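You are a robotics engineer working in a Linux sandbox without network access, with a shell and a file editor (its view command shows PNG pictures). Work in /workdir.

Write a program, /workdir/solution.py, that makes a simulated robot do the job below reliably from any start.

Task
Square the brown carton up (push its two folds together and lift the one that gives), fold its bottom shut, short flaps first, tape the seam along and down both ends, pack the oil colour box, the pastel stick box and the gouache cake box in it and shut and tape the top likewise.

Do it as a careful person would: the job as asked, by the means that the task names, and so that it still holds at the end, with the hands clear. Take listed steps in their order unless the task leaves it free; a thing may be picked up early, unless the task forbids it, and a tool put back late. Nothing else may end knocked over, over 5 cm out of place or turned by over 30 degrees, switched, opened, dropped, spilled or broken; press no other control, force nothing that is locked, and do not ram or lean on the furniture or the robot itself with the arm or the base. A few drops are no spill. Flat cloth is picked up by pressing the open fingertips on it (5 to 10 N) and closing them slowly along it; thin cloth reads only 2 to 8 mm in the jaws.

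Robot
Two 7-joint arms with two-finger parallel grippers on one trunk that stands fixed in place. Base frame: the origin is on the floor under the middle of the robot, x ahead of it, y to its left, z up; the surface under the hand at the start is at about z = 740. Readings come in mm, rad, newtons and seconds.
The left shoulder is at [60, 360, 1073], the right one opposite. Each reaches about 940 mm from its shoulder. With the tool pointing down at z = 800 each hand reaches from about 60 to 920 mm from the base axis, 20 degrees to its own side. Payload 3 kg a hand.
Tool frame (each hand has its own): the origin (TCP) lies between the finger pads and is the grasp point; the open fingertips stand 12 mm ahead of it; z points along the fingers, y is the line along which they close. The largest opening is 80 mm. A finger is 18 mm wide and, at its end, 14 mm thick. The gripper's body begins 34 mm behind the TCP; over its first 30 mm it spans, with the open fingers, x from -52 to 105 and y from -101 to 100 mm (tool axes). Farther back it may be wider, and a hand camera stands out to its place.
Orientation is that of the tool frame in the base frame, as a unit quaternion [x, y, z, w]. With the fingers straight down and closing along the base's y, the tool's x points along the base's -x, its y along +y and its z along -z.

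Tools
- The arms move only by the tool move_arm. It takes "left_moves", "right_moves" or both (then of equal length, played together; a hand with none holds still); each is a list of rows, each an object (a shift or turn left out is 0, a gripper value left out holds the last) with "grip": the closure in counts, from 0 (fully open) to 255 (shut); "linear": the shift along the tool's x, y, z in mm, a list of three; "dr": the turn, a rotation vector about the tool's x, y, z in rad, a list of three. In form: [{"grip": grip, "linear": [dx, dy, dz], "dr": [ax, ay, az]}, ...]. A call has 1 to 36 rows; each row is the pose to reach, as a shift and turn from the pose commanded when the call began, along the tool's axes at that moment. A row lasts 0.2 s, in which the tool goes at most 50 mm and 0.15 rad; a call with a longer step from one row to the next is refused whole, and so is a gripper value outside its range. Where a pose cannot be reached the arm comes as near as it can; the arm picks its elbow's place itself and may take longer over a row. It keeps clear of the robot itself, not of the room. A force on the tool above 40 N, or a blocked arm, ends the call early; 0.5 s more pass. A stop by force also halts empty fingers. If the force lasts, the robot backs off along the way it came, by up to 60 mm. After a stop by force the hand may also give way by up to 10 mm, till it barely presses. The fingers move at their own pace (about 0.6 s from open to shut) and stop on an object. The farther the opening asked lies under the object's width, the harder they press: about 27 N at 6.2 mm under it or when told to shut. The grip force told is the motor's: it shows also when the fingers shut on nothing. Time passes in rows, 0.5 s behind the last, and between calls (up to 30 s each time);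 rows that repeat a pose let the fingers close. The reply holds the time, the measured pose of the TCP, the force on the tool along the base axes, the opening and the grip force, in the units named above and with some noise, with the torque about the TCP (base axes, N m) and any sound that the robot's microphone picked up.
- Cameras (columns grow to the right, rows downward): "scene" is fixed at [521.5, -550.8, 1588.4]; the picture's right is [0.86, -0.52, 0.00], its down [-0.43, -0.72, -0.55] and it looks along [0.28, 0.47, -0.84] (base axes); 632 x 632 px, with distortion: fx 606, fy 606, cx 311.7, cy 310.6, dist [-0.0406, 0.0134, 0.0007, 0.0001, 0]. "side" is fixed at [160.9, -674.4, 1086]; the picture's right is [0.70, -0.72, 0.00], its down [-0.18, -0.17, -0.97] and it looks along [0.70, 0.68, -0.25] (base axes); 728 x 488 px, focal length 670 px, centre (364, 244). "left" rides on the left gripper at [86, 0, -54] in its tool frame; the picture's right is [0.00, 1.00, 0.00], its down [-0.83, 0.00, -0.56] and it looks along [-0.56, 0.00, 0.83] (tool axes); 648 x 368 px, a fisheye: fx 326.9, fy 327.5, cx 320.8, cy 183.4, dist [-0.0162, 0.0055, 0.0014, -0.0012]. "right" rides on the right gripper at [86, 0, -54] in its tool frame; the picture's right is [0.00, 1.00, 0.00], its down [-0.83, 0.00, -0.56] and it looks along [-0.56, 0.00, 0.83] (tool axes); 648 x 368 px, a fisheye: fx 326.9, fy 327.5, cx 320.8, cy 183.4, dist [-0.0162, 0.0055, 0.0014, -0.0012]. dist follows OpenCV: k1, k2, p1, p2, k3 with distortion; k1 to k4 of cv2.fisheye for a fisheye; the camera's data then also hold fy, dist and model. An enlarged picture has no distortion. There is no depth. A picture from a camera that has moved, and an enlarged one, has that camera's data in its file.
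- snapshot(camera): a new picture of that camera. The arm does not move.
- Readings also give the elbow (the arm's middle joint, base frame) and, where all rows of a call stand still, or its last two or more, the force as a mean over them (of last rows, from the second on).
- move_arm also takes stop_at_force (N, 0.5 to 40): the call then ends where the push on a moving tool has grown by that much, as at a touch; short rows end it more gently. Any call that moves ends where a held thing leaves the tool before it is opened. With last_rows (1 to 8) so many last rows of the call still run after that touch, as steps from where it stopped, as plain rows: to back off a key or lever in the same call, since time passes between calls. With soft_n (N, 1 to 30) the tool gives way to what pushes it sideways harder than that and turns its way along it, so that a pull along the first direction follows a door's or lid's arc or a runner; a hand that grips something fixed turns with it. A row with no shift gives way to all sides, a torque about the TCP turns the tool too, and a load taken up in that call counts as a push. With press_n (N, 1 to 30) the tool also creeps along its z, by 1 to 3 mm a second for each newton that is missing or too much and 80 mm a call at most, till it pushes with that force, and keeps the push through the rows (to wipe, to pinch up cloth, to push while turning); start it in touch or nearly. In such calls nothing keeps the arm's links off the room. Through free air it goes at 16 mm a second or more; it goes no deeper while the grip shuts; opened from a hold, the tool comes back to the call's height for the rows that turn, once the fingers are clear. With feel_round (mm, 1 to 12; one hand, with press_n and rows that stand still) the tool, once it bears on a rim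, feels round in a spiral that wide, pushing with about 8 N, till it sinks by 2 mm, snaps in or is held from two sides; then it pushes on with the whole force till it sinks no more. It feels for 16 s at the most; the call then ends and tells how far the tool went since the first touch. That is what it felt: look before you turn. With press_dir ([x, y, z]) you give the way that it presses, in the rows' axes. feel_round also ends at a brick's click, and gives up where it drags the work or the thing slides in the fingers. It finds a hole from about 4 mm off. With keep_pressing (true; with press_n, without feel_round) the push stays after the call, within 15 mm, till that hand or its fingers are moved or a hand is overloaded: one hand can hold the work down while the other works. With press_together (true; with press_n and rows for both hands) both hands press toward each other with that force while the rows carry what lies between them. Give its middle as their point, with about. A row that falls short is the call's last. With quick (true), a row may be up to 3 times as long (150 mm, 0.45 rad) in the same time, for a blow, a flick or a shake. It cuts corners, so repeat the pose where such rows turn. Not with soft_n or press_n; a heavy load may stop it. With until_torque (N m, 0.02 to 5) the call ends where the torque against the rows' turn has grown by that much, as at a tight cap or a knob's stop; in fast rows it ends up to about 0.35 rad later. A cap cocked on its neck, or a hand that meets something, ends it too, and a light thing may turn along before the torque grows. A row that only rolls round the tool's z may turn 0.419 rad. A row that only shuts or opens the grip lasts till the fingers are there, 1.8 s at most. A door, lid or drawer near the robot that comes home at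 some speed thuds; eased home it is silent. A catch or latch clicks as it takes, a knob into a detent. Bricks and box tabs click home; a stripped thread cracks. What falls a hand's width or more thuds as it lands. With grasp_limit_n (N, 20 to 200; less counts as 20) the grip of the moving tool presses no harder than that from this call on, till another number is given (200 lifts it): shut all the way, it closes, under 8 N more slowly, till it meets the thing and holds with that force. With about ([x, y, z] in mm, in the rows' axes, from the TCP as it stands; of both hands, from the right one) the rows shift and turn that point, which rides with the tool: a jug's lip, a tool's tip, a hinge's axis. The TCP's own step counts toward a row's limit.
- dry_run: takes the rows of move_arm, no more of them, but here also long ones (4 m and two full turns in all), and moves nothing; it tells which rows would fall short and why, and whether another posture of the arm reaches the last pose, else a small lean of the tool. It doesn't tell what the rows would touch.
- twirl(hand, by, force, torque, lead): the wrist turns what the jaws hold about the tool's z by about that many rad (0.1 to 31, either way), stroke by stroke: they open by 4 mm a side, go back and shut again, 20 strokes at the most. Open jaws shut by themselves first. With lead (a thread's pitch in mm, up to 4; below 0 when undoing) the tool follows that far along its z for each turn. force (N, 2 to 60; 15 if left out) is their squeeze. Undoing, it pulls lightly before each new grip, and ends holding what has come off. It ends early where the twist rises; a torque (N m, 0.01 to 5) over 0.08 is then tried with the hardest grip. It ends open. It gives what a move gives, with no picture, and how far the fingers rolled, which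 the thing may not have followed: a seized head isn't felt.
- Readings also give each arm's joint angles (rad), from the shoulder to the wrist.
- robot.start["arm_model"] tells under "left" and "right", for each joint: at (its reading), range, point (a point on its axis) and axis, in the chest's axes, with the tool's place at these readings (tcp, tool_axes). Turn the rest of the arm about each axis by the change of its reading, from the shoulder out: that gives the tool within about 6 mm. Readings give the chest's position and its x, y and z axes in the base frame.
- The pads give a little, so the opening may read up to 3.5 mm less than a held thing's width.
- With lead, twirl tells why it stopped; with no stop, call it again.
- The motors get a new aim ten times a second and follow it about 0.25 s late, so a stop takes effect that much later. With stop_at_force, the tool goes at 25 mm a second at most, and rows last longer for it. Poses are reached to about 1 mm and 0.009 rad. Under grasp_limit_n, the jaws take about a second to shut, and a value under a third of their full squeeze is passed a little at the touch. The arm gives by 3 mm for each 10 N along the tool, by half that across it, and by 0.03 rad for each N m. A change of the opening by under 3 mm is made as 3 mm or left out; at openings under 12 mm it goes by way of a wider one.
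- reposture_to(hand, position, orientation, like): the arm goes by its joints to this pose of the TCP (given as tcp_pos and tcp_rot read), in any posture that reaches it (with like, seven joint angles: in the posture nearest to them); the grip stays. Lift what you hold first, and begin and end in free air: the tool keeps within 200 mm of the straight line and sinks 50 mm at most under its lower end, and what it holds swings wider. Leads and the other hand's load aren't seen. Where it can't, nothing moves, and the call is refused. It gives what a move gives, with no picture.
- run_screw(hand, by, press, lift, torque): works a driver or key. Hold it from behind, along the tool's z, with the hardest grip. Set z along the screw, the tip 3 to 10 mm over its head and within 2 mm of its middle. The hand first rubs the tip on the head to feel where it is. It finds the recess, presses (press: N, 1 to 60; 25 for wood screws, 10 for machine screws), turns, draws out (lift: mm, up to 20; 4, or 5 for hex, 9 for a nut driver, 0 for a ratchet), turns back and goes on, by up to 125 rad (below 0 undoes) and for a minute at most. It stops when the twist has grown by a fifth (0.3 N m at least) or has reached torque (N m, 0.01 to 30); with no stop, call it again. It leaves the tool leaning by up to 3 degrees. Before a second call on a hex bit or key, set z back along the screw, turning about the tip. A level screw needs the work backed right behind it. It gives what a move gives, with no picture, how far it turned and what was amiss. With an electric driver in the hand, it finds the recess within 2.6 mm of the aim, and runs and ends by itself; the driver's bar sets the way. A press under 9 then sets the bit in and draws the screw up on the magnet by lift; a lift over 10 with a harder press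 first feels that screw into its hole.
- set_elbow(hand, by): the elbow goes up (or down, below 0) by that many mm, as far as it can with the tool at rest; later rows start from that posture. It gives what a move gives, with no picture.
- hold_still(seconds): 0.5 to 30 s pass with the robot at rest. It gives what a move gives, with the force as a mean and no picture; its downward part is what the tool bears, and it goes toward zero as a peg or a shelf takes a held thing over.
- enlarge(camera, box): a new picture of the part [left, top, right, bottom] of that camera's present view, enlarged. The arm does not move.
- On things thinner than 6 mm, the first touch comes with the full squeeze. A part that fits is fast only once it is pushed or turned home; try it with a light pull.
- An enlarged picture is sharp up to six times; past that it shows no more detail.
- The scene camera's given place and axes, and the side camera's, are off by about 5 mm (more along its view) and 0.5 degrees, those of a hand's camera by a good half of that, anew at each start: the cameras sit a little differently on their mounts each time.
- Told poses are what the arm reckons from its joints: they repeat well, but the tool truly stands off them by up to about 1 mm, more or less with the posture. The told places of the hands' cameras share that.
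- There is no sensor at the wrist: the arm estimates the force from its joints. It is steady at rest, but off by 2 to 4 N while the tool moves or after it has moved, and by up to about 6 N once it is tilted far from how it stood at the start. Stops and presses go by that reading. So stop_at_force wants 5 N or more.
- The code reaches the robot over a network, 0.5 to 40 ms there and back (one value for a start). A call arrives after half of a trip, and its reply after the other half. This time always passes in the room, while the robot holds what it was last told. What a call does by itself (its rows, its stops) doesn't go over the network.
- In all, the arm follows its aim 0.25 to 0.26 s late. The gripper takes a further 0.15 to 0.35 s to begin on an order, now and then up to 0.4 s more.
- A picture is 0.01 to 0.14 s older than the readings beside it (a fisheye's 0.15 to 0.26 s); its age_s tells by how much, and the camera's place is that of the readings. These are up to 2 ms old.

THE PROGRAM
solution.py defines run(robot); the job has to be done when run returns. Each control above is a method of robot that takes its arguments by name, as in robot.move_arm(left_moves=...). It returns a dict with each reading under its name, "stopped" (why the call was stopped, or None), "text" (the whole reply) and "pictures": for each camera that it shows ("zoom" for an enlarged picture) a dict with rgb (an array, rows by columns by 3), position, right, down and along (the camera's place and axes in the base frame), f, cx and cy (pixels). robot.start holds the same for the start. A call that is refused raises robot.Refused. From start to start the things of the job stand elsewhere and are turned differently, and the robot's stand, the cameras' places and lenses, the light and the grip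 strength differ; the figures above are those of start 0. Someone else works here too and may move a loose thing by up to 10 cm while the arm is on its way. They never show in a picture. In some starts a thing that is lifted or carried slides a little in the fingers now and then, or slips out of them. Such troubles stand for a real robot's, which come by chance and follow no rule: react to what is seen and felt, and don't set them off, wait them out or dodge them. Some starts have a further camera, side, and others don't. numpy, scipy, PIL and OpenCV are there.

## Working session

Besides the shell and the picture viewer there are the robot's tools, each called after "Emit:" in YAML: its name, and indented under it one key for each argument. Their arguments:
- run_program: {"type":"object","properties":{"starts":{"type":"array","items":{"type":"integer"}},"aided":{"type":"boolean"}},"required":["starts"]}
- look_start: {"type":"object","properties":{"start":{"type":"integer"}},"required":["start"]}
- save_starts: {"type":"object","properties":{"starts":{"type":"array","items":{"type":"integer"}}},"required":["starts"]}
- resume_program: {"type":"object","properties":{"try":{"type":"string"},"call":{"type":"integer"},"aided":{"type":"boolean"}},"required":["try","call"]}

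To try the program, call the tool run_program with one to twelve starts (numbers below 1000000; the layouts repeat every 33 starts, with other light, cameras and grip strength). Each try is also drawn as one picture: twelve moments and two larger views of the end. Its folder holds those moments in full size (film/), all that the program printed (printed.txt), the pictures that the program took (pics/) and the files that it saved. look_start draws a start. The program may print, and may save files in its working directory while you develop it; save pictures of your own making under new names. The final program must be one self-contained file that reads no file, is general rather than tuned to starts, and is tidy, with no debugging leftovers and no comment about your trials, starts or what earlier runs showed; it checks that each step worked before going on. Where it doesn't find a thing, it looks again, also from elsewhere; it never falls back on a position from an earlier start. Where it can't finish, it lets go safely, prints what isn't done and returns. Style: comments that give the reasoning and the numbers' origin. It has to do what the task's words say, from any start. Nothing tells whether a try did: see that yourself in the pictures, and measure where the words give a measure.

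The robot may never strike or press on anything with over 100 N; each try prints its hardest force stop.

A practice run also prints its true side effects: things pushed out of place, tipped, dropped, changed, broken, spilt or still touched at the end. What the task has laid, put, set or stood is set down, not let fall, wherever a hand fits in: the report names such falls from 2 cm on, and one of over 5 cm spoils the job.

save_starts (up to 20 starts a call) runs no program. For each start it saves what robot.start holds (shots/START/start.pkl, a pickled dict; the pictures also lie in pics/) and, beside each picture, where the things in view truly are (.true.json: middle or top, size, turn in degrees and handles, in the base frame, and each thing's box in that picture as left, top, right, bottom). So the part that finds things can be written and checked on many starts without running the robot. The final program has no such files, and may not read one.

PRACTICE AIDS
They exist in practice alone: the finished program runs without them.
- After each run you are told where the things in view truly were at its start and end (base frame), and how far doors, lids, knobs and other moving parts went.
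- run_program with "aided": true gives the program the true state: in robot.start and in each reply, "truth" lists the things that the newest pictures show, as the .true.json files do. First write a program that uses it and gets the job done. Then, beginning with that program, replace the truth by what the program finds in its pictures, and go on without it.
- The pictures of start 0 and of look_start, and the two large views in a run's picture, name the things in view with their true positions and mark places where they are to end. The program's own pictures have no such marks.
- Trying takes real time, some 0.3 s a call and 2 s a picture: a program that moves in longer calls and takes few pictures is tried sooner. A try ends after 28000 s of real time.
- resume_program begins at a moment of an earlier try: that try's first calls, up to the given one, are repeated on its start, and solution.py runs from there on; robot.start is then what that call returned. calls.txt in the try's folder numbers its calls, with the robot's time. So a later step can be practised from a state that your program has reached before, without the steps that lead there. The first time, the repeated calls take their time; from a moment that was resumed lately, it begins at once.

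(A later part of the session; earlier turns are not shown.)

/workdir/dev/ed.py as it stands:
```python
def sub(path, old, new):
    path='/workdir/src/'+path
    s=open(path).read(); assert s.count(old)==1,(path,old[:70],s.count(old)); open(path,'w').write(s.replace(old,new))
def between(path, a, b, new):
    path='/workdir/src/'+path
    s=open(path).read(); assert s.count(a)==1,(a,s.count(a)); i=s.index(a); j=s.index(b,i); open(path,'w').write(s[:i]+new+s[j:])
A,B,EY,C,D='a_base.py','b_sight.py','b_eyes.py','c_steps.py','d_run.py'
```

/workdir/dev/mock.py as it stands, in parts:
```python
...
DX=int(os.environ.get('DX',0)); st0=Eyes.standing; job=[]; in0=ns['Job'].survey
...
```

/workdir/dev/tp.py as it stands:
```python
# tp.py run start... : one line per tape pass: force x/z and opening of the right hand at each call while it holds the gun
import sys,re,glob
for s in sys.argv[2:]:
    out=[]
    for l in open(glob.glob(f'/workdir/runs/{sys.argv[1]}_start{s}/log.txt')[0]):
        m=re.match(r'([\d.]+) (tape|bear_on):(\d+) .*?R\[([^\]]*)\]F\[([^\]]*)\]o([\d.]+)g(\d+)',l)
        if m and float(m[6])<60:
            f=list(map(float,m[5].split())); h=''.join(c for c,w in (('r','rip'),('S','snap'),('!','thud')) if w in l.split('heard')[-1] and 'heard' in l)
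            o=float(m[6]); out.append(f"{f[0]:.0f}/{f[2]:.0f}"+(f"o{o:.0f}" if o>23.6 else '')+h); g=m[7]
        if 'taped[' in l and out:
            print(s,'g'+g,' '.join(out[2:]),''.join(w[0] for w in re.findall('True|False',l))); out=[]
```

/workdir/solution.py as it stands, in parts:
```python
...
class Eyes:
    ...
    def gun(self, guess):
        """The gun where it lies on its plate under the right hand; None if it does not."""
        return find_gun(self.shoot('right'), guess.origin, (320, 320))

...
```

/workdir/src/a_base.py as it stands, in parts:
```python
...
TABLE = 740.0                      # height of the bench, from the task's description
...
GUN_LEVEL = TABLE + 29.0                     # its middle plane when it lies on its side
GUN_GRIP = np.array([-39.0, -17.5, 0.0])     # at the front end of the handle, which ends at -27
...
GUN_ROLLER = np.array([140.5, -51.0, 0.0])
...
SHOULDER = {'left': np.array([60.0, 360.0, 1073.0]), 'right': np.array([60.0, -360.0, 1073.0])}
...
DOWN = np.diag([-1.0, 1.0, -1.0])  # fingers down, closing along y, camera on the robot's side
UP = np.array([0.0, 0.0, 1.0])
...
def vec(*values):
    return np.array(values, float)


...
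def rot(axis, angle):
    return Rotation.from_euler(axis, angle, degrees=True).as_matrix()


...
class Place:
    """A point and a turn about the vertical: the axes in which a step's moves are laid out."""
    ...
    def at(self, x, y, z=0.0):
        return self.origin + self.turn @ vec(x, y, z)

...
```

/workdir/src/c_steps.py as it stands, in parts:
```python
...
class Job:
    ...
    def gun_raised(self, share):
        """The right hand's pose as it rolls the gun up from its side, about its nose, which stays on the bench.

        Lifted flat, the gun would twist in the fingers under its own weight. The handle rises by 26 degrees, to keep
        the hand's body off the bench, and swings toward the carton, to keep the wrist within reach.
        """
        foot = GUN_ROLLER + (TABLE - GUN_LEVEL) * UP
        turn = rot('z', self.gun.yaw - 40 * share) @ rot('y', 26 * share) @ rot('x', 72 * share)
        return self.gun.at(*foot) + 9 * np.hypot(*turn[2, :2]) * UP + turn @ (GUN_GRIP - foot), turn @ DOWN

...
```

View /workdir/tmp/a.png

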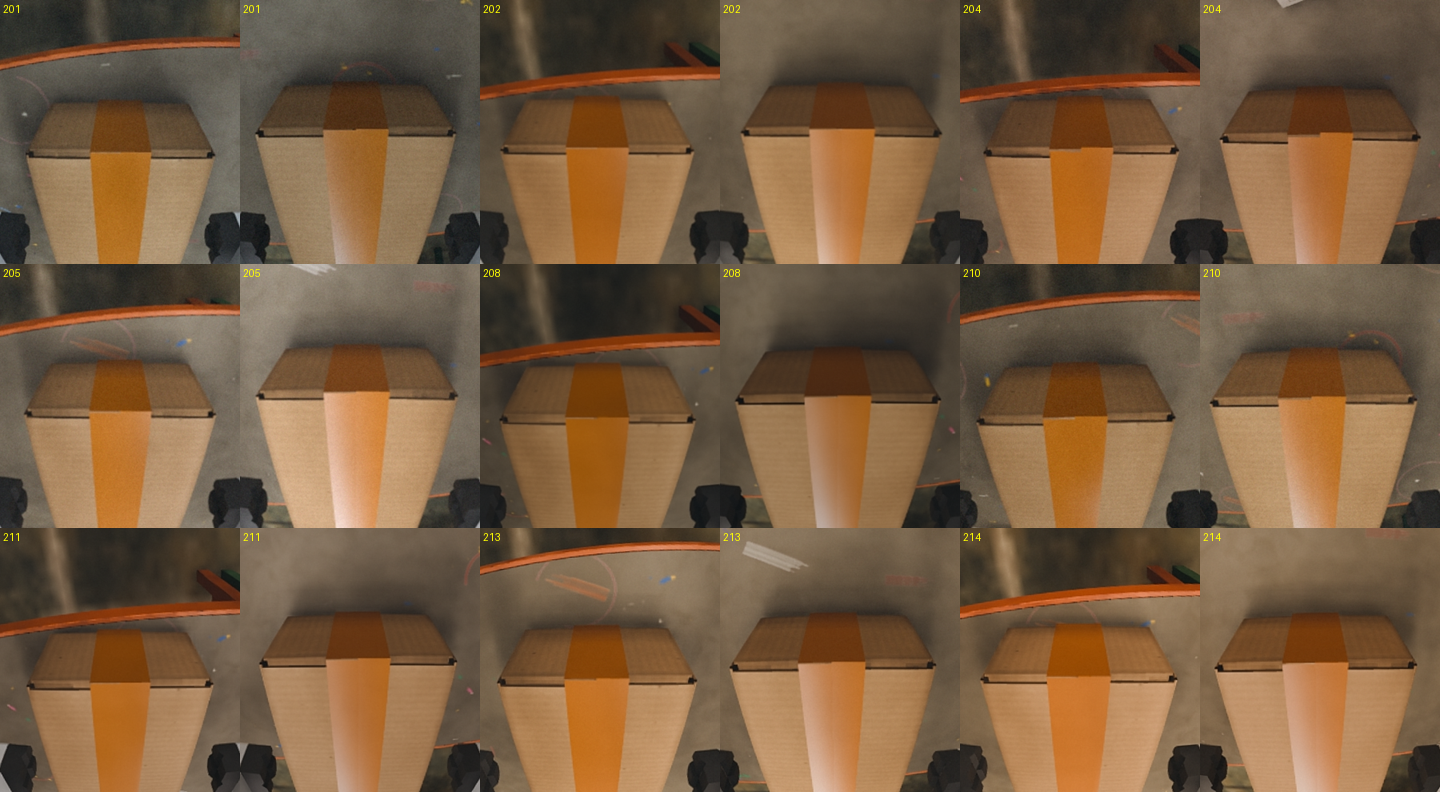

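```bash
cd /workdir && cat > tmp/t5.py <<'E'
exec(open('/workdir/src/a_base.py').read())
def stretch(hand,position,rotation):
    w=position-210*rotation[:,2]-SHOULDER[hand]; a=w@rotation[:,2]; return np.hypot(a,np.sqrt(w@w-a*a)-88)
def raised(gun,share,sw):
    foot = GUN_ROLLER + (TABLE - GUN_LEVEL) * UP
    turn = rot('z', gun.yaw - sw(share)) @ rot('y', 26 * share) @ rot('x', 72 * share)
    return gun.at(*foot) + 9 * np.hypot(*turn[2, :2]) * UP + turn @ (GUN_GRIP - foot), turn @ DOWN
g=Place(vec(754,-616,769),10)
for sw in (lambda s:40*s, lambda s:50*s):
    print([round(stretch('right',*raised(g,s,sw))) for s in np.linspace(0,1,11)])
p,r=raised(g,1,lambda s:40*s); print(p,[round(stretch('right',p+d,r)) for d in (15*UP,50*UP,vec(-10,15,15),vec(-15,20,50))])
E
python3 tmp/t5.py; sed -n '1554p;1609p' solution.py
```

```text
[635, 652, 670, 686, 700, 709, 714, 713, 708, 697, 683]
[635, 651, 667, 680, 690, 695, 695, 689, 679, 664, 647]
[ 768.38596821 -585.0288083   864.02398875] [681, 675, 664, 652]
        arms.go('right', *map(self.gun_raised, np.linspace(1, 0.05, 10)), step=20)
        arms.go('right', *map(self.gun_raised, np.linspace(0.1, 1, 10)), step=20)
```

```bash
cd /workdir && python3 - <<'E'
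exec(open('/workdir/dev/ed.py').read())
sub(C,"self.gun.yaw - 40 * share","self.gun.yaw - 47 * share")
E
dev/m && E=550 timeout 500 python3 dev/mock.py 063_start18 | tail -5
```

```text
('left', 'put_in', 1737, 'f') 701
('right', 'return_gun', 1554, 'tape') 701
('right', 'crease_short_flap', 1293, 'f') 701
('right', 'tape', 1609, 'f') 701
mock ended t 838 calls 452
```

Emit:
run_program:
  starts: [233,240,250,252,253,255,256,259,260,261,262,263]
  aided: true

```text
start 233: the program ran to its end; ended at 1109 s after 642 calls; force stops 0; side effects: none; picture: runs/076_start233/film.png
truly, at the start (base frame, mm): brown carton middle [690.0, -93.0, 742.0], turned -100.0 degrees; oil colour box middle [614.0, 274.0, 755.0], turned 22.0 degrees; brown carton inside top [649.0, -86.0, 818.0], turned -100.0 degrees; pastel stick box middle [545.0, 151.0, 753.0], turned 154.0 degrees; gouache cake box middle [718.0, 131.0, 751.0], turned -65.0 degrees; brown carton back bottom flap middle [580.0, -226.0, 751.0], turned to 0.0 degrees (shut 90.0, open 0.0); brown carton right bottom flap middle [578.0, -262.0, 744.0], turned to -0.0 degrees (shut 90.0, open 0.0); brown carton front bottom flap middle [605.0, -79.0, 742.0], turned to 0.0 degrees (shut 90.0, open 0.0); brown carton left bottom flap middle [615.0, -45.0, 748.0], turned to 0.0 degrees (shut 90.0, open 0.0); brown carton back wall middle [665.0, -241.0, 751.0], turned to 178.0 degrees (shut 90.0, open 0.0); brown carton right wall middle [659.0, -276.0, 744.0], turned to 2.0 degrees (shut 90.0, open 0.0); brown carton left wall middle [696.0, -58.0, 748.0], turned to 2.0 degrees (shut 90.0, open 0.0); brown carton back top flap middle [750.0, -255.0, 751.0], turned to 0.0 degrees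 (shut 90.0, open 0.0); brown carton right top flap middle [740.0, -289.0, 744.0], turned to -0.0 degrees (shut 90.0, open 0.0); brown carton front top flap middle [775.0, -108.0, 742.0], turned to 0.0 degrees (shut 90.0, open 0.0); brown carton left top flap middle [777.0, -72.0, 748.0], turned to 0.0 degrees (shut 90.0, open 0.0)
truly, at the end (base frame, mm): brown carton middle [636.0, 57.0, 790.0], turned -6.0 degrees; oil colour box middle [631.0, -20.0, 758.0], turned -96.0 degrees; brown carton inside top [628.0, -20.0, 748.0], turned -6.0 degrees; pastel stick box middle [631.0, -19.0, 786.0], turned 84.0 degrees; gouache cake box middle [632.0, -18.0, 810.0], turned -96.0 degrees; red tape gun middle [654.0, -461.0, 769.0], turned 8.0 degrees; brown carton back top flap middle [627.0, -59.0, 838.0], turned to 90.3 degrees (shut 90.0, open 0.0); brown carton back wall middle [623.0, -97.0, 790.0], turned to 91.1 degrees (shut 90.0, open 0.0)
truly, parts that move: brown carton back bottom flap turns from 90 (shut) to 0 (open) degrees: 0 at the start, -1.9 to 90.3 on the way, 90 at the end; brown carton right bottom flap turns from 90 (shut) to 0 (open) degrees: -0 at the start, -0 to 120.7 on the way, 89.7 at the end; brown carton front bottom flap turns from 90 (shut) to 0 (open) degrees: 0 at the start, -5.6 to 90.3 on the way, 90 at the end; brown carton left bottom flap turns from 90 (shut) to 0 (open) degrees: 0 at the start, 0 to 117.5 on the way, 89.7 at the end; brown carton back wall turns from 90 (shut) to 0 (open) degrees: 178 at the start, 47.3 to 178 on the way, 91.1 at the end; brown carton right wall turns from 90 (shut) to 0 (open) degrees: 2 at the start, 2 to 132.7 on the way, 88.9 at the end; brown carton left wall turns from 90 (shut) to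 0 (open) degrees: 2 at the start, 2 to 132.7 on the way, 88.9 at the end; brown carton back top flap turns from 90 (shut) to 0 (open) degrees: 0 at the start, -52.9 to 90.3 on the way, 90.3 at the end
The carton is packed, shut and taped.

start 240: the program ran to its end; ended at 865 s after 499 calls; force stops 0; side effects: none; picture: runs/076_start240/film.png
truly, at the start (base frame, mm): brown carton middle [647.0, -77.0, 742.0], turned -79.0 degrees; oil colour box middle [620.0, 182.0, 755.0], turned -82.0 degrees; brown carton inside top [606.0, -85.0, 818.0], turned -79.0 degrees; pastel stick box middle [747.0, 116.0, 753.0], turned 11.0 degrees; gouache cake box middle [897.0, 79.0, 751.0], turned -66.0 degrees; brown carton back bottom flap middle [592.0, -241.0, 751.0], turned to 0.0 degrees (shut 90.0, open 0.0); brown carton back wall middle [677.0, -224.0, 751.0], turned to 178.0 degrees (shut 90.0, open 0.0); brown carton right bottom flap middle [603.0, -274.0, 744.0], turned to -0.0 degrees (shut 90.0, open 0.0); brown carton front bottom flap middle [563.0, -94.0, 742.0], turned to 0.0 degrees (shut 90.0, open 0.0); brown carton right wall middle [684.0, -258.0, 744.0], turned to 2.0 degrees (shut 90.0, open 0.0); brown carton left bottom flap middle [560.0, -58.0, 748.0], turned to 0.0 degrees (shut 90.0, open 0.0); brown carton left wall middle [640.0, -42.0, 748.0], turned to 2.0 degrees (shut 90.0, open 0.0); brown carton back top flap middle [762.0, -207.0, 751.0], turned to 0.0 degrees (shut 90.0, open 0.0); brown carton right top flap middle [765.0, -242.0, 744.0], turned to -0.0 degrees (shut 90.0, open 0.0); brown carton front top flap middle [732.0, -60.0, 742.0], turned to 0.0 degrees (shut 90.0, open 0.0); brown carton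 left top flap middle [721.0, -26.0, 748.0], turned to 0.0 degrees (shut 90.0, open 0.0)
truly, at the end (base frame, mm): brown carton middle [678.0, 26.0, 790.0], turned -6.0 degrees; oil colour box middle [671.0, -51.0, 758.0], turned 84.0 degrees; brown carton inside top [671.0, -51.0, 748.0], turned -6.0 degrees; pastel stick box middle [671.0, -53.0, 786.0], turned 84.0 degrees; gouache cake box middle [671.0, -53.0, 810.0], turned 84.0 degrees; brown carton back top flap middle [669.0, -90.0, 838.0], turned to 90.3 degrees (shut 90.0, open 0.0); brown carton back wall middle [665.0, -128.0, 790.0], turned to 90.9 degrees (shut 90.0, open 0.0); brown carton left top flap middle [598.0, -43.0, 834.0], turned to 90.0 degrees (shut 90.0, open 0.0); red tape gun middle [754.0, -511.0, 769.0], turned 10.0 degrees
truly, parts that move: brown carton back bottom flap turns from 90 (shut) to 0 (open) degrees: 0 at the start, -1.9 to 90.3 on the way, 90 at the end; brown carton back wall turns from 90 (shut) to 0 (open) degrees: 178 at the start, 46.7 to 178 on the way, 90.9 at the end; brown carton right bottom flap turns from 90 (shut) to 0 (open) degrees: -0 at the start, -0 to 120.7 on the way, 89.7 at the end; brown carton front bottom flap turns from 90 (shut) to 0 (open) degrees: 0 at the start, -6.7 to 90.3 on the way, 90 at the end; brown carton right wall turns from 90 (shut) to 0 (open) degrees: 2 at the start, 2 to 133.3 on the way, 89.1 at the end; brown carton left bottom flap turns from 90 (shut) to 0 (open) degrees: 0 at the start, 0 to 118.4 on the way, 89.7 at the end; brown carton left wall turns from 90 (shut) to 0 (open) degrees: 2 at the start, 2 to 133.3 on the way, 89.1 at the end; brown carton back top flap turns from 90 (shut) to 0 (open) degrees: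 0 at the start, -52.2 to 90.3 on the way, 90.3 at the end
The carton is packed, shut and taped.

start 250: the program ran to its end; ended at 841 s after 465 calls; force stops 0; side effects: none; picture: runs/076_start250/film.png
truly, at the start (base frame, mm): brown carton middle [647.0, -56.0, 742.0], turned -85.0 degrees; oil colour box middle [631.0, 221.0, 755.0], turned 144.0 degrees; brown carton inside top [605.0, -59.0, 818.0], turned -85.0 degrees; pastel stick box middle [826.0, 142.0, 753.0], turned 179.0 degrees; gouache cake box middle [799.0, 238.0, 751.0], turned 25.0 degrees; brown carton back bottom flap middle [573.0, -212.0, 751.0], turned to 0.0 degrees (shut 90.0, open 0.0); brown carton back wall middle [659.0, -205.0, 751.0], turned to 178.0 degrees (shut 90.0, open 0.0); brown carton right bottom flap middle [580.0, -247.0, 744.0], turned to -0.0 degrees (shut 90.0, open 0.0); brown carton right wall middle [662.0, -241.0, 744.0], turned to 2.0 degrees (shut 90.0, open 0.0); brown carton back top flap middle [745.0, -198.0, 751.0], turned to 0.0 degrees (shut 90.0, open 0.0); brown carton right top flap middle [744.0, -234.0, 744.0], turned to -0.0 degrees (shut 90.0, open 0.0); brown carton front bottom flap middle [561.0, -63.0, 742.0], turned to 0.0 degrees (shut 90.0, open 0.0); brown carton left bottom flap middle [562.0, -28.0, 748.0], turned to 0.0 degrees (shut 90.0, open 0.0); brown carton left wall middle [644.0, -21.0, 748.0], turned to 2.0 degrees (shut 90.0, open 0.0); brown carton front top flap middle [733.0, -49.0, 742.0], turned to 0.0 degrees (shut 90.0, open 0.0); brown carton left top flap middle [727.0, -14.0, 748.0], turned to 0.0 degrees (shut 90.0, open 0.0)
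truly, at the end (base frame, mm): brown carton middle [677.0, 24.0, 864.0], turned 175.0 degrees; oil colour box middle [636.0, 255.0, 755.0], turned 180.0 degrees; brown carton inside top [669.0, -52.0, 906.0], turned 175.0 degrees; pastel stick box middle [756.0, 355.0, 753.0], turned -180.0 degrees; gouache cake box middle [776.0, 255.0, 751.0], turned 0.0 degrees; brown carton back bottom flap middle [659.0, -98.0, 935.0], turned to 53.0 degrees (shut 90.0, open 0.0); brown carton back wall middle [656.0, -128.0, 864.0], turned to 92.6 degrees (shut 90.0, open 0.0); brown carton right bottom flap middle [593.0, -47.0, 909.0], turned to 88.8 degrees (shut 90.0, open 0.0); brown carton right wall middle [555.0, -42.0, 864.0], turned to 87.4 degrees (shut 90.0, open 0.0); brown carton back top flap middle [656.0, -128.0, 778.0], turned to 0.9 degrees (shut 90.0, open 0.0); red tape gun middle [753.0, -462.0, 769.0], turned 7.0 degrees; brown carton front bottom flap middle [674.0, -6.0, 935.0], turned to 52.9 degrees (shut 90.0, open 0.0); brown carton left bottom flap middle [740.0, -58.0, 909.0], turned to 88.8 degrees (shut 90.0, open 0.0)
truly, parts that move: brown carton back bottom flap turns from 90 (shut) to 0 (open) degrees: 0 at the start, -2 to 90.3 on the way, 53 at the end; brown carton back wall turns from 90 (shut) to 0 (open) degrees: 178 at the start, 47.6 to 178 on the way, 92.6 at the end; brown carton right bottom flap turns from 90 (shut) to 0 (open) degrees: -0 at the start, -0 to 117.3 on the way, 88.8 at the end; brown carton right wall turns from 90 (shut) to 0 (open) degrees: 2 at the start, 2 to 132.4 on the way, 87.4 at the end; brown carton back top flap turns from 90 (shut) to 0 (open) degrees: 0 at the start, -0.7 to 2.1 on the way, 0.9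 at the end; brown carton right top flap turns from 90 (shut) to 0 (open) degrees: -0 at the start, -0 to -0 on the way, 0 at the end; brown carton front bottom flap turns from 90 (shut) to 0 (open) degrees: 0 at the start, -7.7 to 90.3 on the way, 52.9 at the end; brown carton left bottom flap turns from 90 (shut) to 0 (open) degrees: 0 at the start, 0 to 118 on the way, 88.8 at the end
While shutting and taping its bottom: no tape came off the roll
While shutting and taping its bottom: no tape came off the roll
While shutting and taping its bottom: no tape came off the roll
While shutting and taping its bottom: no tape came off the roll
While shutting and taping its bottom: no tape came off the roll
While shutting and taping its bottom: no tape came off the roll
While shutting and taping its bottom: no tape came off the roll
While shutting and taping its bottom: no tape came off the roll
Not done: shutting and taping its bottom; turning it over; packing the boxes; shutting and taping its top; putting the tape gun back.

start 252: the program ran to its end; ended at 940 s after 548 calls; force stops 0; side effects: none; picture: runs/076_start252/film.png
truly, at the start (base frame, mm): brown carton middle [697.0, -133.0, 742.0], turned -82.0 degrees; oil colour box middle [562.0, 24.0, 755.0], turned 85.0 degrees; brown carton inside top [656.0, -139.0, 818.0], turned -82.0 degrees; pastel stick box middle [816.0, 39.0, 753.0], turned -85.0 degrees; gouache cake box middle [776.0, 147.0, 751.0], turned -173.0 degrees; brown carton front bottom flap middle [612.0, -146.0, 742.0], turned to 0.0 degrees (shut 90.0, open 0.0); brown carton left bottom flap middle [611.0, -110.0, 748.0], turned to 0.0 degrees (shut 90.0, open 0.0); brown carton back bottom flap middle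 [633.0, -294.0, 751.0], turned to 0.0 degrees (shut 90.0, open 0.0); brown carton right bottom flap middle [642.0, -328.0, 744.0], turned to -0.0 degrees (shut 90.0, open 0.0); brown carton left wall middle [692.0, -98.0, 748.0], turned to 2.0 degrees (shut 90.0, open 0.0); brown carton back wall middle [719.0, -281.0, 751.0], turned to 178.0 degrees (shut 90.0, open 0.0); brown carton right wall middle [724.0, -316.0, 744.0], turned to 2.0 degrees (shut 90.0, open 0.0); brown carton left top flap middle [774.0, -87.0, 748.0], turned to 0.0 degrees (shut 90.0, open 0.0); brown carton front top flap middle [783.0, -121.0, 742.0], turned to 0.0 degrees (shut 90.0, open 0.0); brown carton back top flap middle [804.0, -269.0, 751.0], turned to 0.0 degrees (shut 90.0, open 0.0); brown carton right top flap middle [805.0, -304.0, 744.0], turned to -0.0 degrees (shut 90.0, open 0.0)
truly, at the end (base frame, mm): brown carton middle [631.0, 58.0, 790.0], turned -5.0 degrees; oil colour box middle [624.0, -19.0, 758.0], turned 85.0 degrees; brown carton inside top [623.0, -19.0, 748.0], turned -5.0 degrees; pastel stick box middle [624.0, -19.0, 786.0], turned -95.0 degrees; gouache cake box middle [625.0, -20.0, 810.0], turned -95.0 degrees; brown carton back top flap middle [621.0, -57.0, 838.0], turned to 90.3 degrees (shut 90.0, open 0.0); red tape gun middle [700.0, -560.0, 769.0], turned 7.0 degrees; brown carton back wall middle [617.0, -95.0, 790.0], turned to 90.5 degrees (shut 90.0, open 0.0)
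truly, parts that move: brown carton front bottom flap turns from 90 (shut) to 0 (open) degrees: 0 at the start, -7.2 to 90.3 on the way, 90 at the end; brown carton left bottom flap turns from 90 (shut) to 0 (open) degrees: 0 at the start, 0 to 118.4 on the way, 89.7 at the end; brown carton back bottom flap turns from 90 (shut) to 0 (open) degrees: 0 at the start, -1.9 to 90.3 on the way, 90 at the end; brown carton right bottom flap turns from 90 (shut) to 0 (open) degrees: -0 at the start, -0 to 119.3 on the way, 89.7 at the end; brown carton left wall turns from 90 (shut) to 0 (open) degrees: 2 at the start, 2 to 133.3 on the way, 89.5 at the end; brown carton back wall turns from 90 (shut) to 0 (open) degrees: 178 at the start, 46.7 to 178 on the way, 90.5 at the end; brown carton right wall turns from 90 (shut) to 0 (open) degrees: 2 at the start, 2 to 133.3 on the way, 89.5 at the end; brown carton left top flap turns from 90 (shut) to 0 (open) degrees: 0 at the start, 0 to 117.1 on the way, 90 at the end
While shutting and taping its bottom: something slipped from the right hand
The carton is packed, shut and taped.

start 253: the program ran to its end; ended at 3139 s after 1750 calls; force stops 0; side effects: none; picture: runs/076_start253/film.png
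truly, at the start (base frame, mm): brown carton middle [662.0, -112.0, 742.0], turned -105.0 degrees; oil colour box middle [590.0, 133.0, 755.0], turned -66.0 degrees; brown carton inside top [621.0, -102.0, 818.0], turned -105.0 degrees; pastel stick box middle [707.0, 162.0, 753.0], turned -57.0 degrees; gouache cake box middle [832.0, 183.0, 751.0], turned -77.0 degrees; brown carton back bottom flap middle [540.0, -236.0, 751.0], turned to 0.0 degrees (shut 90.0, open 0.0); brown carton right bottom flap middle [535.0, -270.0, 744.0], turned to -0.0 degrees (shut 90.0, open 0.0); brown carton front bottom flap middle [578.0, -91.0, 742.0], turned to 0.0 degrees (shut 90.0, open 0.0); brown carton back wall middle [624.0, -257.0, 751.0], turned to 178.0 degrees (shut 90.0, open 0.0); brown carton left bottom flap middle [591.0, -58.0, 748.0], turned to 0.0 degrees (shut 90.0, open 0.0); brown carton right wall middle [615.0, -292.0, 744.0], turned to 2.0 degrees (shut 90.0, open 0.0); brown carton left wall middle [670.0, -78.0, 748.0], turned to 2.0 degrees (shut 90.0, open 0.0); brown carton back top flap middle [707.0, -279.0, 751.0], turned to 0.0 degrees (shut 90.0, open 0.0); brown carton right top flap middle [694.0, -312.0, 744.0], turned to -0.0 degrees (shut 90.0, open 0.0); brown carton front top flap middle [745.0, -134.0, 742.0], turned to 0.0 degrees (shut 90.0, open 0.0); brown carton left top flap middle [750.0, -99.0, 748.0], turned to 0.0 degrees (shut 90.0, open 0.0)
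truly, at the end (base frame, mm): brown carton middle [642.0, 49.0, 864.0], turned 174.0 degrees; oil colour box middle [591.0, 255.0, 755.0], turned 0.0 degrees; brown carton inside top [634.0, -27.0, 906.0], turned 174.0 degrees; pastel stick box middle [729.0, 255.0, 753.0], turned 0.0 degrees; gouache cake box middle [588.0, 355.0, 751.0], turned 0.0 degrees; brown carton back bottom flap middle [623.0, -73.0, 935.0], turned to 53.0 degrees (shut 90.0, open 0.0); brown carton back wall middle [620.0, -103.0, 864.0], turned to 92.6 degrees (shut 90.0, open 0.0); red tape gun middle [760.0, -426.0, 767.0], turned -159.0 degrees; brown carton right bottom flap middle [557.0, -21.0, 909.0], turned to 88.8 degrees (shut 90.0, open 0.0); brown carton front bottom flap middle [639.0, 19.0, 935.0], turned to 52.9 degrees (shut 90.0, open 0.0); brown carton right wall middle [519.0, -16.0, 864.0], turned to 87.4 degrees (shut 90.0, open 0.0); brown carton back top flap middle [620.0, -102.0, 778.0], turned to 1.3 degrees (shut 90.0, open 0.0); brown carton left bottom flap middle [704.0, -33.0, 909.0], turned to 88.8 degrees (shut 90.0, open 0.0)
truly, parts that move: brown carton back bottom flap turns from 90 (shut) to 0 (open) degrees: 0 at the start, -1.8 to 90.3 on the way, 53 at the end; brown carton right bottom flap turns from 90 (shut) to 0 (open) degrees: -0 at the start, -0 to 119.7 on the way, 88.8 at the end; brown carton front bottom flap turns from 90 (shut) to 0 (open) degrees: 0 at the start, -4.4 to 90.3 on the way, 52.9 at the end; brown carton back wall turns from 90 (shut) to 0 (open) degrees: 178 at the start, 47.6 to 178 on the way, 92.6 at the end; brown carton left bottom flap turns from 90 (shut) to 0 (open) degrees: 0 at the start, 0 to 114.1 on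 the way, 88.8 at the end; brown carton right wall turns from 90 (shut) to 0 (open) degrees: 2 at the start, 2 to 132.4 on the way, 87.4 at the end; brown carton left wall turns from 90 (shut) to 0 (open) degrees: 2 at the start, 2 to 132.4 on the way, 87.4 at the end; brown carton back top flap turns from 90 (shut) to 0 (open) degrees: 0 at the start, -0.4 to 3 on the way, 1.3 at the end
While shutting and taping its bottom: no tape came off the roll
While shutting and taping its bottom: the tape gun could not be brought back
While shutting and taping its bottom: the tape gun could not be brought back
While shutting and taping its bottom: the tape gun could not be brought back
While shutting and taping its bottom: the tape gun could not be brought back
While shutting and taping its bottom: the tape gun could not be brought back
While shutting and taping its bottom: the tape gun could not be brought back
While shutting and taping its bottom: the tape gun could not be brought back
Not done: shutting and taping its bottom; turning it over; packing the boxes; shutting and taping its top; putting the tape gun back.

start 255: the program ran to its end; ended at 3133 s after 1722 calls; force stops 0; side effects: none; picture: runs/076_start255/film.png
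truly, at the start (base frame, mm): brown carton middle [725.0, -235.0, 742.0], turned -90.0 degrees; oil colour box middle [628.0, 60.0, 755.0], turned -39.0 degrees; brown carton inside top [683.0, -235.0, 818.0], turned -90.0 degrees; pastel stick box middle [605.0, -68.0, 753.0], turned -94.0 degrees; gouache cake box middle [826.0, 48.0, 751.0], turned 85.0 degrees; brown carton back bottom flap middle [639.0, -385.0, 751.0], turned to 0.0 degrees (shut 90.0, open 0.0); brown carton right bottom flap middle [642.0, -420.0, 744.0], turned to -0.0 degrees (shut 90.0, open 0.0); brown carton front bottom flap middle [639.0, -235.0, 742.0], turned to 0.0 degrees (shut 90.0, open 0.0); brown carton back wall middle [725.0, -385.0, 751.0], turned to 178.0 degrees (shut 90.0, open 0.0); brown carton left bottom flap middle [643.0, -200.0, 748.0], turned to 0.0 degrees (shut 90.0, open 0.0); brown carton right wall middle [725.0, -420.0, 744.0], turned to 2.0 degrees (shut 90.0, open 0.0); brown carton left wall middle [725.0, -200.0, 748.0], turned to 2.0 degrees (shut 90.0, open 0.0); brown carton back top flap middle [811.0, -385.0, 751.0], turned to 0.0 degrees (shut 90.0, open 0.0); brown carton right top flap middle [807.0, -420.0, 744.0], turned to -0.0 degrees (shut 90.0, open 0.0); brown carton front top flap middle [811.0, -235.0, 742.0], turned to 0.0 degrees (shut 90.0, open 0.0); brown carton left top flap middle [807.0, -200.0, 748.0], turned to 0.0 degrees (shut 90.0, open 0.0)
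truly, at the end (base frame, mm): brown carton middle [682.0, 21.0, 864.0], turned 175.0 degrees; oil colour box middle [636.0, 256.0, 755.0], turned 0.0 degrees; brown carton inside top [675.0, -56.0, 906.0], turned 175.0 degrees; pastel stick box middle [776.0, 255.0, 753.0], turned 180.0 degrees; gouache cake box middle [756.0, 355.0, 751.0], turned 0.0 degrees; brown carton back bottom flap middle [665.0, -101.0, 935.0], turned to 52.7 degrees (shut 90.0, open 0.0); brown carton back wall middle [662.0, -131.0, 864.0], turned to 92.5 degrees (shut 90.0, open 0.0); brown carton right bottom flap middle [599.0, -50.0, 909.0], turned to 88.7 degrees (shut 90.0, open 0.0); brown carton right wall middle [561.0, -45.0, 864.0], turned to 87.5 degrees (shut 90.0, open 0.0); red tape gun middle [792.0, -405.0, 769.0], turned -153.0 degrees; brown carton back top flap middle [662.0, -130.0, 778.0], turned to 1.5 degrees (shut 90.0, open 0.0); brown carton front bottom flap middle [679.0, -9.0, 935.0], turned to 52.6 degrees (shut 90.0, open 0.0); brown carton left bottom flap middle [746.0, -60.0, 909.0], turned to 88.7 degrees (shut 90.0, open 0.0)
truly, parts that move: brown carton back bottom flap turns from 90 (shut) to 0 (open) degrees: 0 at the start, -1.9 to 90.3 on the way, 52.7 at the end; brown carton right bottom flap turns from 90 (shut) to 0 (open) degrees: -0 at the start, -0 to 118.4 on the way, 88.7 at the end; brown carton front bottom flap turns from 90 (shut) to 0 (open) degrees: 0 at the start, -6.1 to 90.3 on the way, 52.6 at the end; brown carton back wall turns from 90 (shut) to 0 (open) degrees: 178 at the start, 46.8 to 178 on the way, 92.5 at the end; brown carton left bottom flap turns from 90 (shut) to 0 (open) degrees: 0 at the start, 0 to 117.3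 on the way, 88.7 at the end; brown carton right wall turns from 90 (shut) to 0 (open) degrees: 2 at the start, 2 to 133.2 on the way, 87.5 at the end; brown carton left wall turns from 90 (shut) to 0 (open) degrees: 2 at the start, 2 to 133.2 on the way, 87.5 at the end; brown carton back top flap turns from 90 (shut) to 0 (open) degrees: 0 at the start, -0.4 to 2.4 on the way, 1.5 at the end
While shutting and taping its bottom: something slipped from the right hand
While shutting and taping its bottom: the tape gun could not be brought back
While shutting and taping its bottom: the tape gun could not be brought back
While shutting and taping its bottom: the tape gun could not be brought back
While shutting and taping its bottom: the tape gun could not be brought back
While shutting and taping its bottom: the tape gun could not be brought back
While shutting and taping its bottom: the tape gun could not be brought back
While shutting and taping its bottom: the tape gun could not be brought back
Not done: shutting and taping its bottom; turning it over; packing the boxes; shutting and taping its top; putting the tape gun back.

start 256: the program ran to its end; ended at 860 s after 506 calls; force stops 0; side effects: none; picture: runs/076_start256/film.png
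truly, at the start (base frame, mm): brown carton middle [675.0, -57.0, 742.0], turned -77.0 degrees; oil colour box middle [542.0, 97.0, 755.0], turned -91.0 degrees; brown carton inside top [634.0, -67.0, 818.0], turned -77.0 degrees; pastel stick box middle [812.0, 148.0, 753.0], turned 37.0 degrees; gouache cake box middle [631.0, 243.0, 751.0], turned 142.0 degrees; brown carton back bottom flap middle [626.0, -223.0, 751.0], turned to 0.0 degrees (shut 90.0, open 0.0); brown carton right bottom flap middle [638.0, -256.0, 744.0], turned to -0.0 degrees (shut 90.0, open 0.0); brown carton back wall middle [710.0, -203.0, 751.0], turned to 178.0 degrees (shut 90.0, open 0.0); brown carton right wall middle [718.0, -237.0, 744.0], turned to 2.0 degrees (shut 90.0, open 0.0); brown carton front bottom flap middle [591.0, -77.0, 742.0], turned to 0.0 degrees (shut 90.0, open 0.0); red tape gun middle [704.0, -466.0, 769.0], turned 10.0 degrees; brown carton back top flap middle [794.0, -183.0, 751.0], turned to 0.0 degrees (shut 90.0, open 0.0); brown carton right top flap middle [798.0, -218.0, 744.0], turned to -0.0 degrees (shut 90.0, open 0.0); brown carton left bottom flap middle [587.0, -42.0, 748.0], turned to 0.0 degrees (shut 90.0, open 0.0); brown carton left wall middle [667.0, -23.0, 748.0], turned to 2.0 degrees (shut 90.0, open 0.0); brown carton front top flap middle [759.0, -37.0, 742.0], turned to 0.0 degrees (shut 90.0, open 0.0)
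truly, at the end (base frame, mm): brown carton middle [635.0, 58.0, 790.0], turned -6.0 degrees; oil colour box middle [626.0, -18.0, 758.0], turned -96.0 degrees; brown carton inside top [627.0, -19.0, 748.0], turned -6.0 degrees; pastel stick box middle [626.0, -20.0, 786.0], turned 84.0 degrees; gouache cake box middle [625.0, -19.0, 810.0], turned -96.0 degrees; red tape gun middle [703.0, -465.0, 769.0], turned 7.0 degrees; brown carton back top flap middle [625.0, -57.0, 838.0], turned to 90.3 degrees (shut 90.0, open 0.0); brown carton back wall middle [621.0, -95.0, 790.0], turned to 90.5 degrees (shut 90.0, open 0.0)
truly, parts that move: brown carton back bottom flap turns from 90 (shut) to 0 (open) degrees: 0 at the start, -2 to 90.3 on the way, 90 at the end; brown carton right bottom flap turns from 90 (shut) to 0 (open) degrees: -0 at the start, -0 to 122.2 on the way, 89.7 at the end; brown carton back wall turns from 90 (shut) to 0 (open) degrees: 178 at the start, 46 to 178 on the way, 90.5 at the end; brown carton right wall turns from 90 (shut) to 0 (open) degrees: 2 at the start, 2 to 134 on the way, 89.5 at the end; brown carton front bottom flap turns from 90 (shut) to 0 (open) degrees: 0 at the start, -7 to 90.3 on the way, 90 at the end; brown carton back top flap turns from 90 (shut) to 0 (open) degrees: 0 at the start, -51.9 to 90.3 on the way, 90.3 at the end; brown carton right top flap turns from 90 (shut) to 0 (open) degrees: -0 at the start, -0 to 114.6 on the way, 90 at the end; brown carton left bottom flap turns from 90 (shut) to 0 (open) degrees: 0 at the start, 0 to 118.3 on the way, 89.7 at the end
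The carton is packed, shut and taped.

start 259: the program ran to its end; ended at 1575 s after 888 calls; force stops 0; side effects: none; picture: runs/076_start259/film.png
truly, at the start (base frame, mm): brown carton middle [675.0, -185.0, 742.0], turned -90.0 degrees; oil colour box middle [568.0, 102.0, 755.0], turned -33.0 degrees; brown carton inside top [633.0, -185.0, 818.0], turned -90.0 degrees; pastel stick box middle [690.0, 30.0, 753.0], turned -95.0 degrees; gouache cake box middle [835.0, 37.0, 751.0], turned -111.0 degrees; brown carton back bottom flap middle [589.0, -335.0, 751.0], turned to 0.0 degrees (shut 90.0, open 0.0); brown carton right bottom flap middle [592.0, -370.0, 744.0], turned to -0.0 degrees (shut 90.0, open 0.0); brown carton front bottom flap middle [589.0, -185.0, 742.0], turned to 0.0 degrees (shut 90.0, open 0.0); brown carton left bottom flap middle [593.0, -150.0, 748.0], turned to 0.0 degrees (shut 90.0, open 0.0); brown carton back wall middle [675.0, -335.0, 751.0], turned to 178.0 degrees (shut 90.0, open 0.0); brown carton right wall middle [675.0, -370.0, 744.0], turned to 2.0 degrees (shut 90.0, open 0.0); brown carton left wall middle [675.0, -150.0, 748.0], turned to 2.0 degrees (shut 90.0, open 0.0); brown carton back top flap middle [761.0, -335.0, 751.0], turned to 0.0 degrees (shut 90.0, open 0.0); brown carton right top flap middle [757.0, -370.0, 744.0], turned to -0.0 degrees (shut 90.0, open 0.0)
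truly, at the end (base frame, mm): brown carton middle [639.0, 56.0, 790.0], turned -6.0 degrees; oil colour box middle [637.0, -18.0, 758.0], turned -96.0 degrees; brown carton inside top [631.0, -21.0, 748.0], turned -6.0 degrees; pastel stick box middle [635.0, -19.0, 786.0], turned 85.0 degrees; gouache cake box middle [635.0, -21.0, 810.0], turned -95.0 degrees; brown carton back top flap middle [630.0, -59.0, 838.0], turned to 90.3 degrees (shut 90.0, open 0.0); red tape gun middle [704.0, -561.0, 769.0], turned 8.0 degrees; brown carton back wall middle [627.0, -97.0, 790.0], turned to 91.1 degrees (shut 90.0, open 0.0)
truly, parts that move: brown carton back bottom flap turns from 90 (shut) to 0 (open) degrees: 0 at the start, -1.9 to 90.3 on the way, 90 at the end; brown carton right bottom flap turns from 90 (shut) to 0 (open) degrees: -0 at the start, -0 to 119.4 on the way, 89.7 at the end; brown carton front bottom flap turns from 90 (shut) to 0 (open) degrees: 0 at the start, -8.2 to 90.3 on the way, 90 at the end; brown carton left bottom flap turns from 90 (shut) to 0 (open) degrees: 0 at the start, 0 to 119.6 on the way, 89.7 at the end; brown carton back wall turns from 90 (shut) to 0 (open) degrees: 178 at the start, 47.3 to 178 on the way, 91.1 at the end; brown carton right wall turns from 90 (shut) to 0 (open) degrees: 2 at the start, 2 to 132.7 on the way, 88.9 at the end; brown carton left wall turns from 90 (shut) to 0 (open) degrees: 2 at the start, 2 to 132.7 on the way, 88.9 at the end; brown carton back top flap turns from 90 (shut) to 0 (open) degrees: 0 at the start, -52.9 to 90.3 on the way, 90.3 at the end
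While shutting and taping its bottom: no tape came off the roll
While shutting and taping its bottom: no tape came off the roll
While shutting and taping its bottom: no tape came off the roll
Not done: the tape does not show all along a seam and down both its ends.

start 260: the program ran to its end; ended at 1354 s after 772 calls; force stops 0; side effects: none; picture: runs/076_start260/film.png
truly, at the start (base frame, mm): brown carton middle [588.0, -181.0, 742.0], turned -100.0 degrees; oil colour box middle [763.0, 184.0, 755.0], turned -101.0 degrees; brown carton inside top [547.0, -174.0, 818.0], turned -100.0 degrees; pastel stick box middle [596.0, 31.0, 753.0], turned -87.0 degrees; gouache cake box middle [740.0, -22.0, 751.0], turned -99.0 degrees; brown carton back bottom flap middle [478.0, -314.0, 751.0], turned to 0.0 degrees (shut 90.0, open 0.0); brown carton right bottom flap middle [476.0, -349.0, 744.0], turned to -0.0 degrees (shut 90.0, open 0.0); brown carton back wall middle [563.0, -329.0, 751.0], turned to 178.0 degrees (shut 90.0, open 0.0); brown carton back top flap middle [648.0, -343.0, 751.0], turned to 0.0 degrees (shut 90.0, open 0.0); brown carton front bottom flap middle [503.0, -166.0, 742.0], turned to 0.0 degrees (shut 90.0, open 0.0); brown carton left bottom flap middle [513.0, -132.0, 748.0], turned to 0.0 degrees (shut 90.0, open 0.0); brown carton left wall middle [594.0, -146.0, 748.0], turned to 2.0 degrees (shut 90.0, open 0.0); brown carton front top flap middle [673.0, -195.0, 742.0], turned to 0.0 degrees (shut 90.0, open 0.0); red tape gun middle [654.0, -566.0, 769.0], turned 10.0 degrees; brown carton left top flap middle [675.0, -160.0, 748.0], turned to 0.0 degrees (shut 90.0, open 0.0)
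truly, at the end (base frame, mm): brown carton middle [636.0, 57.0, 790.0], turned -6.0 degrees; oil colour box middle [629.0, -20.0, 758.0], turned -95.0 degrees; brown carton inside top [629.0, -20.0, 748.0], turned -6.0 degrees; pastel stick box middle [630.0, -20.0, 786.0], turned 84.0 degrees; gouache cake box middle [629.0, -20.0, 810.0], turned 84.0 degrees; red tape gun middle [655.0, -564.0, 769.0], turned 9.0 degrees; brown carton back top flap middle [625.0, -58.0, 838.0], turned to 90.3 degrees (shut 90.0, open 0.0); brown carton back wall middle [621.0, -96.0, 790.0], turned to 90.2 degrees (shut 90.0, open 0.0)
truly, parts that move: brown carton back bottom flap turns from 90 (shut) to 0 (open) degrees: 0 at the start, -1.9 to 90.3 on the way, 90 at the end; brown carton right bottom flap turns from 90 (shut) to 0 (open) degrees: -0 at the start, -0 to 119.4 on the way, 89.7 at the end; brown carton back wall turns from 90 (shut) to 0 (open) degrees: 178 at the start, 46.9 to 178 on the way, 90.2 at the end; brown carton back top flap turns from 90 (shut) to 0 (open) degrees: 0 at the start, -52.1 to 90.3 on the way, 90.3 at the end; brown carton front bottom flap turns from 90 (shut) to 0 (open) degrees: 0 at the start, -6.6 to 90.3 on the way, 90 at the end; brown carton left bottom flap turns from 90 (shut) to 0 (open) degrees: 0 at the start, 0 to 117 on the way, 89.7 at the end; brown carton left wall turns from 90 (shut) to 0 (open) degrees: 2 at the start, 2 to 133.1 on the way, 89.8 at the end; brown carton front top flap turns from 90 (shut) to 0 (open) degrees: 0 at the start, -52.5 to 90.3 on the way, 90.3 at the end
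While shutting and taping its bottom: no tape came off the roll
While shutting and taping its bottom: the tape gun is not in its place
While shutting and taping its top: something slipped from the right hand
The carton is packed, shut and taped.

start 261: the program ran to its end; ended at 871 s after 507 calls; force stops 0; side effects: none; picture: runs/076_start261/film.png
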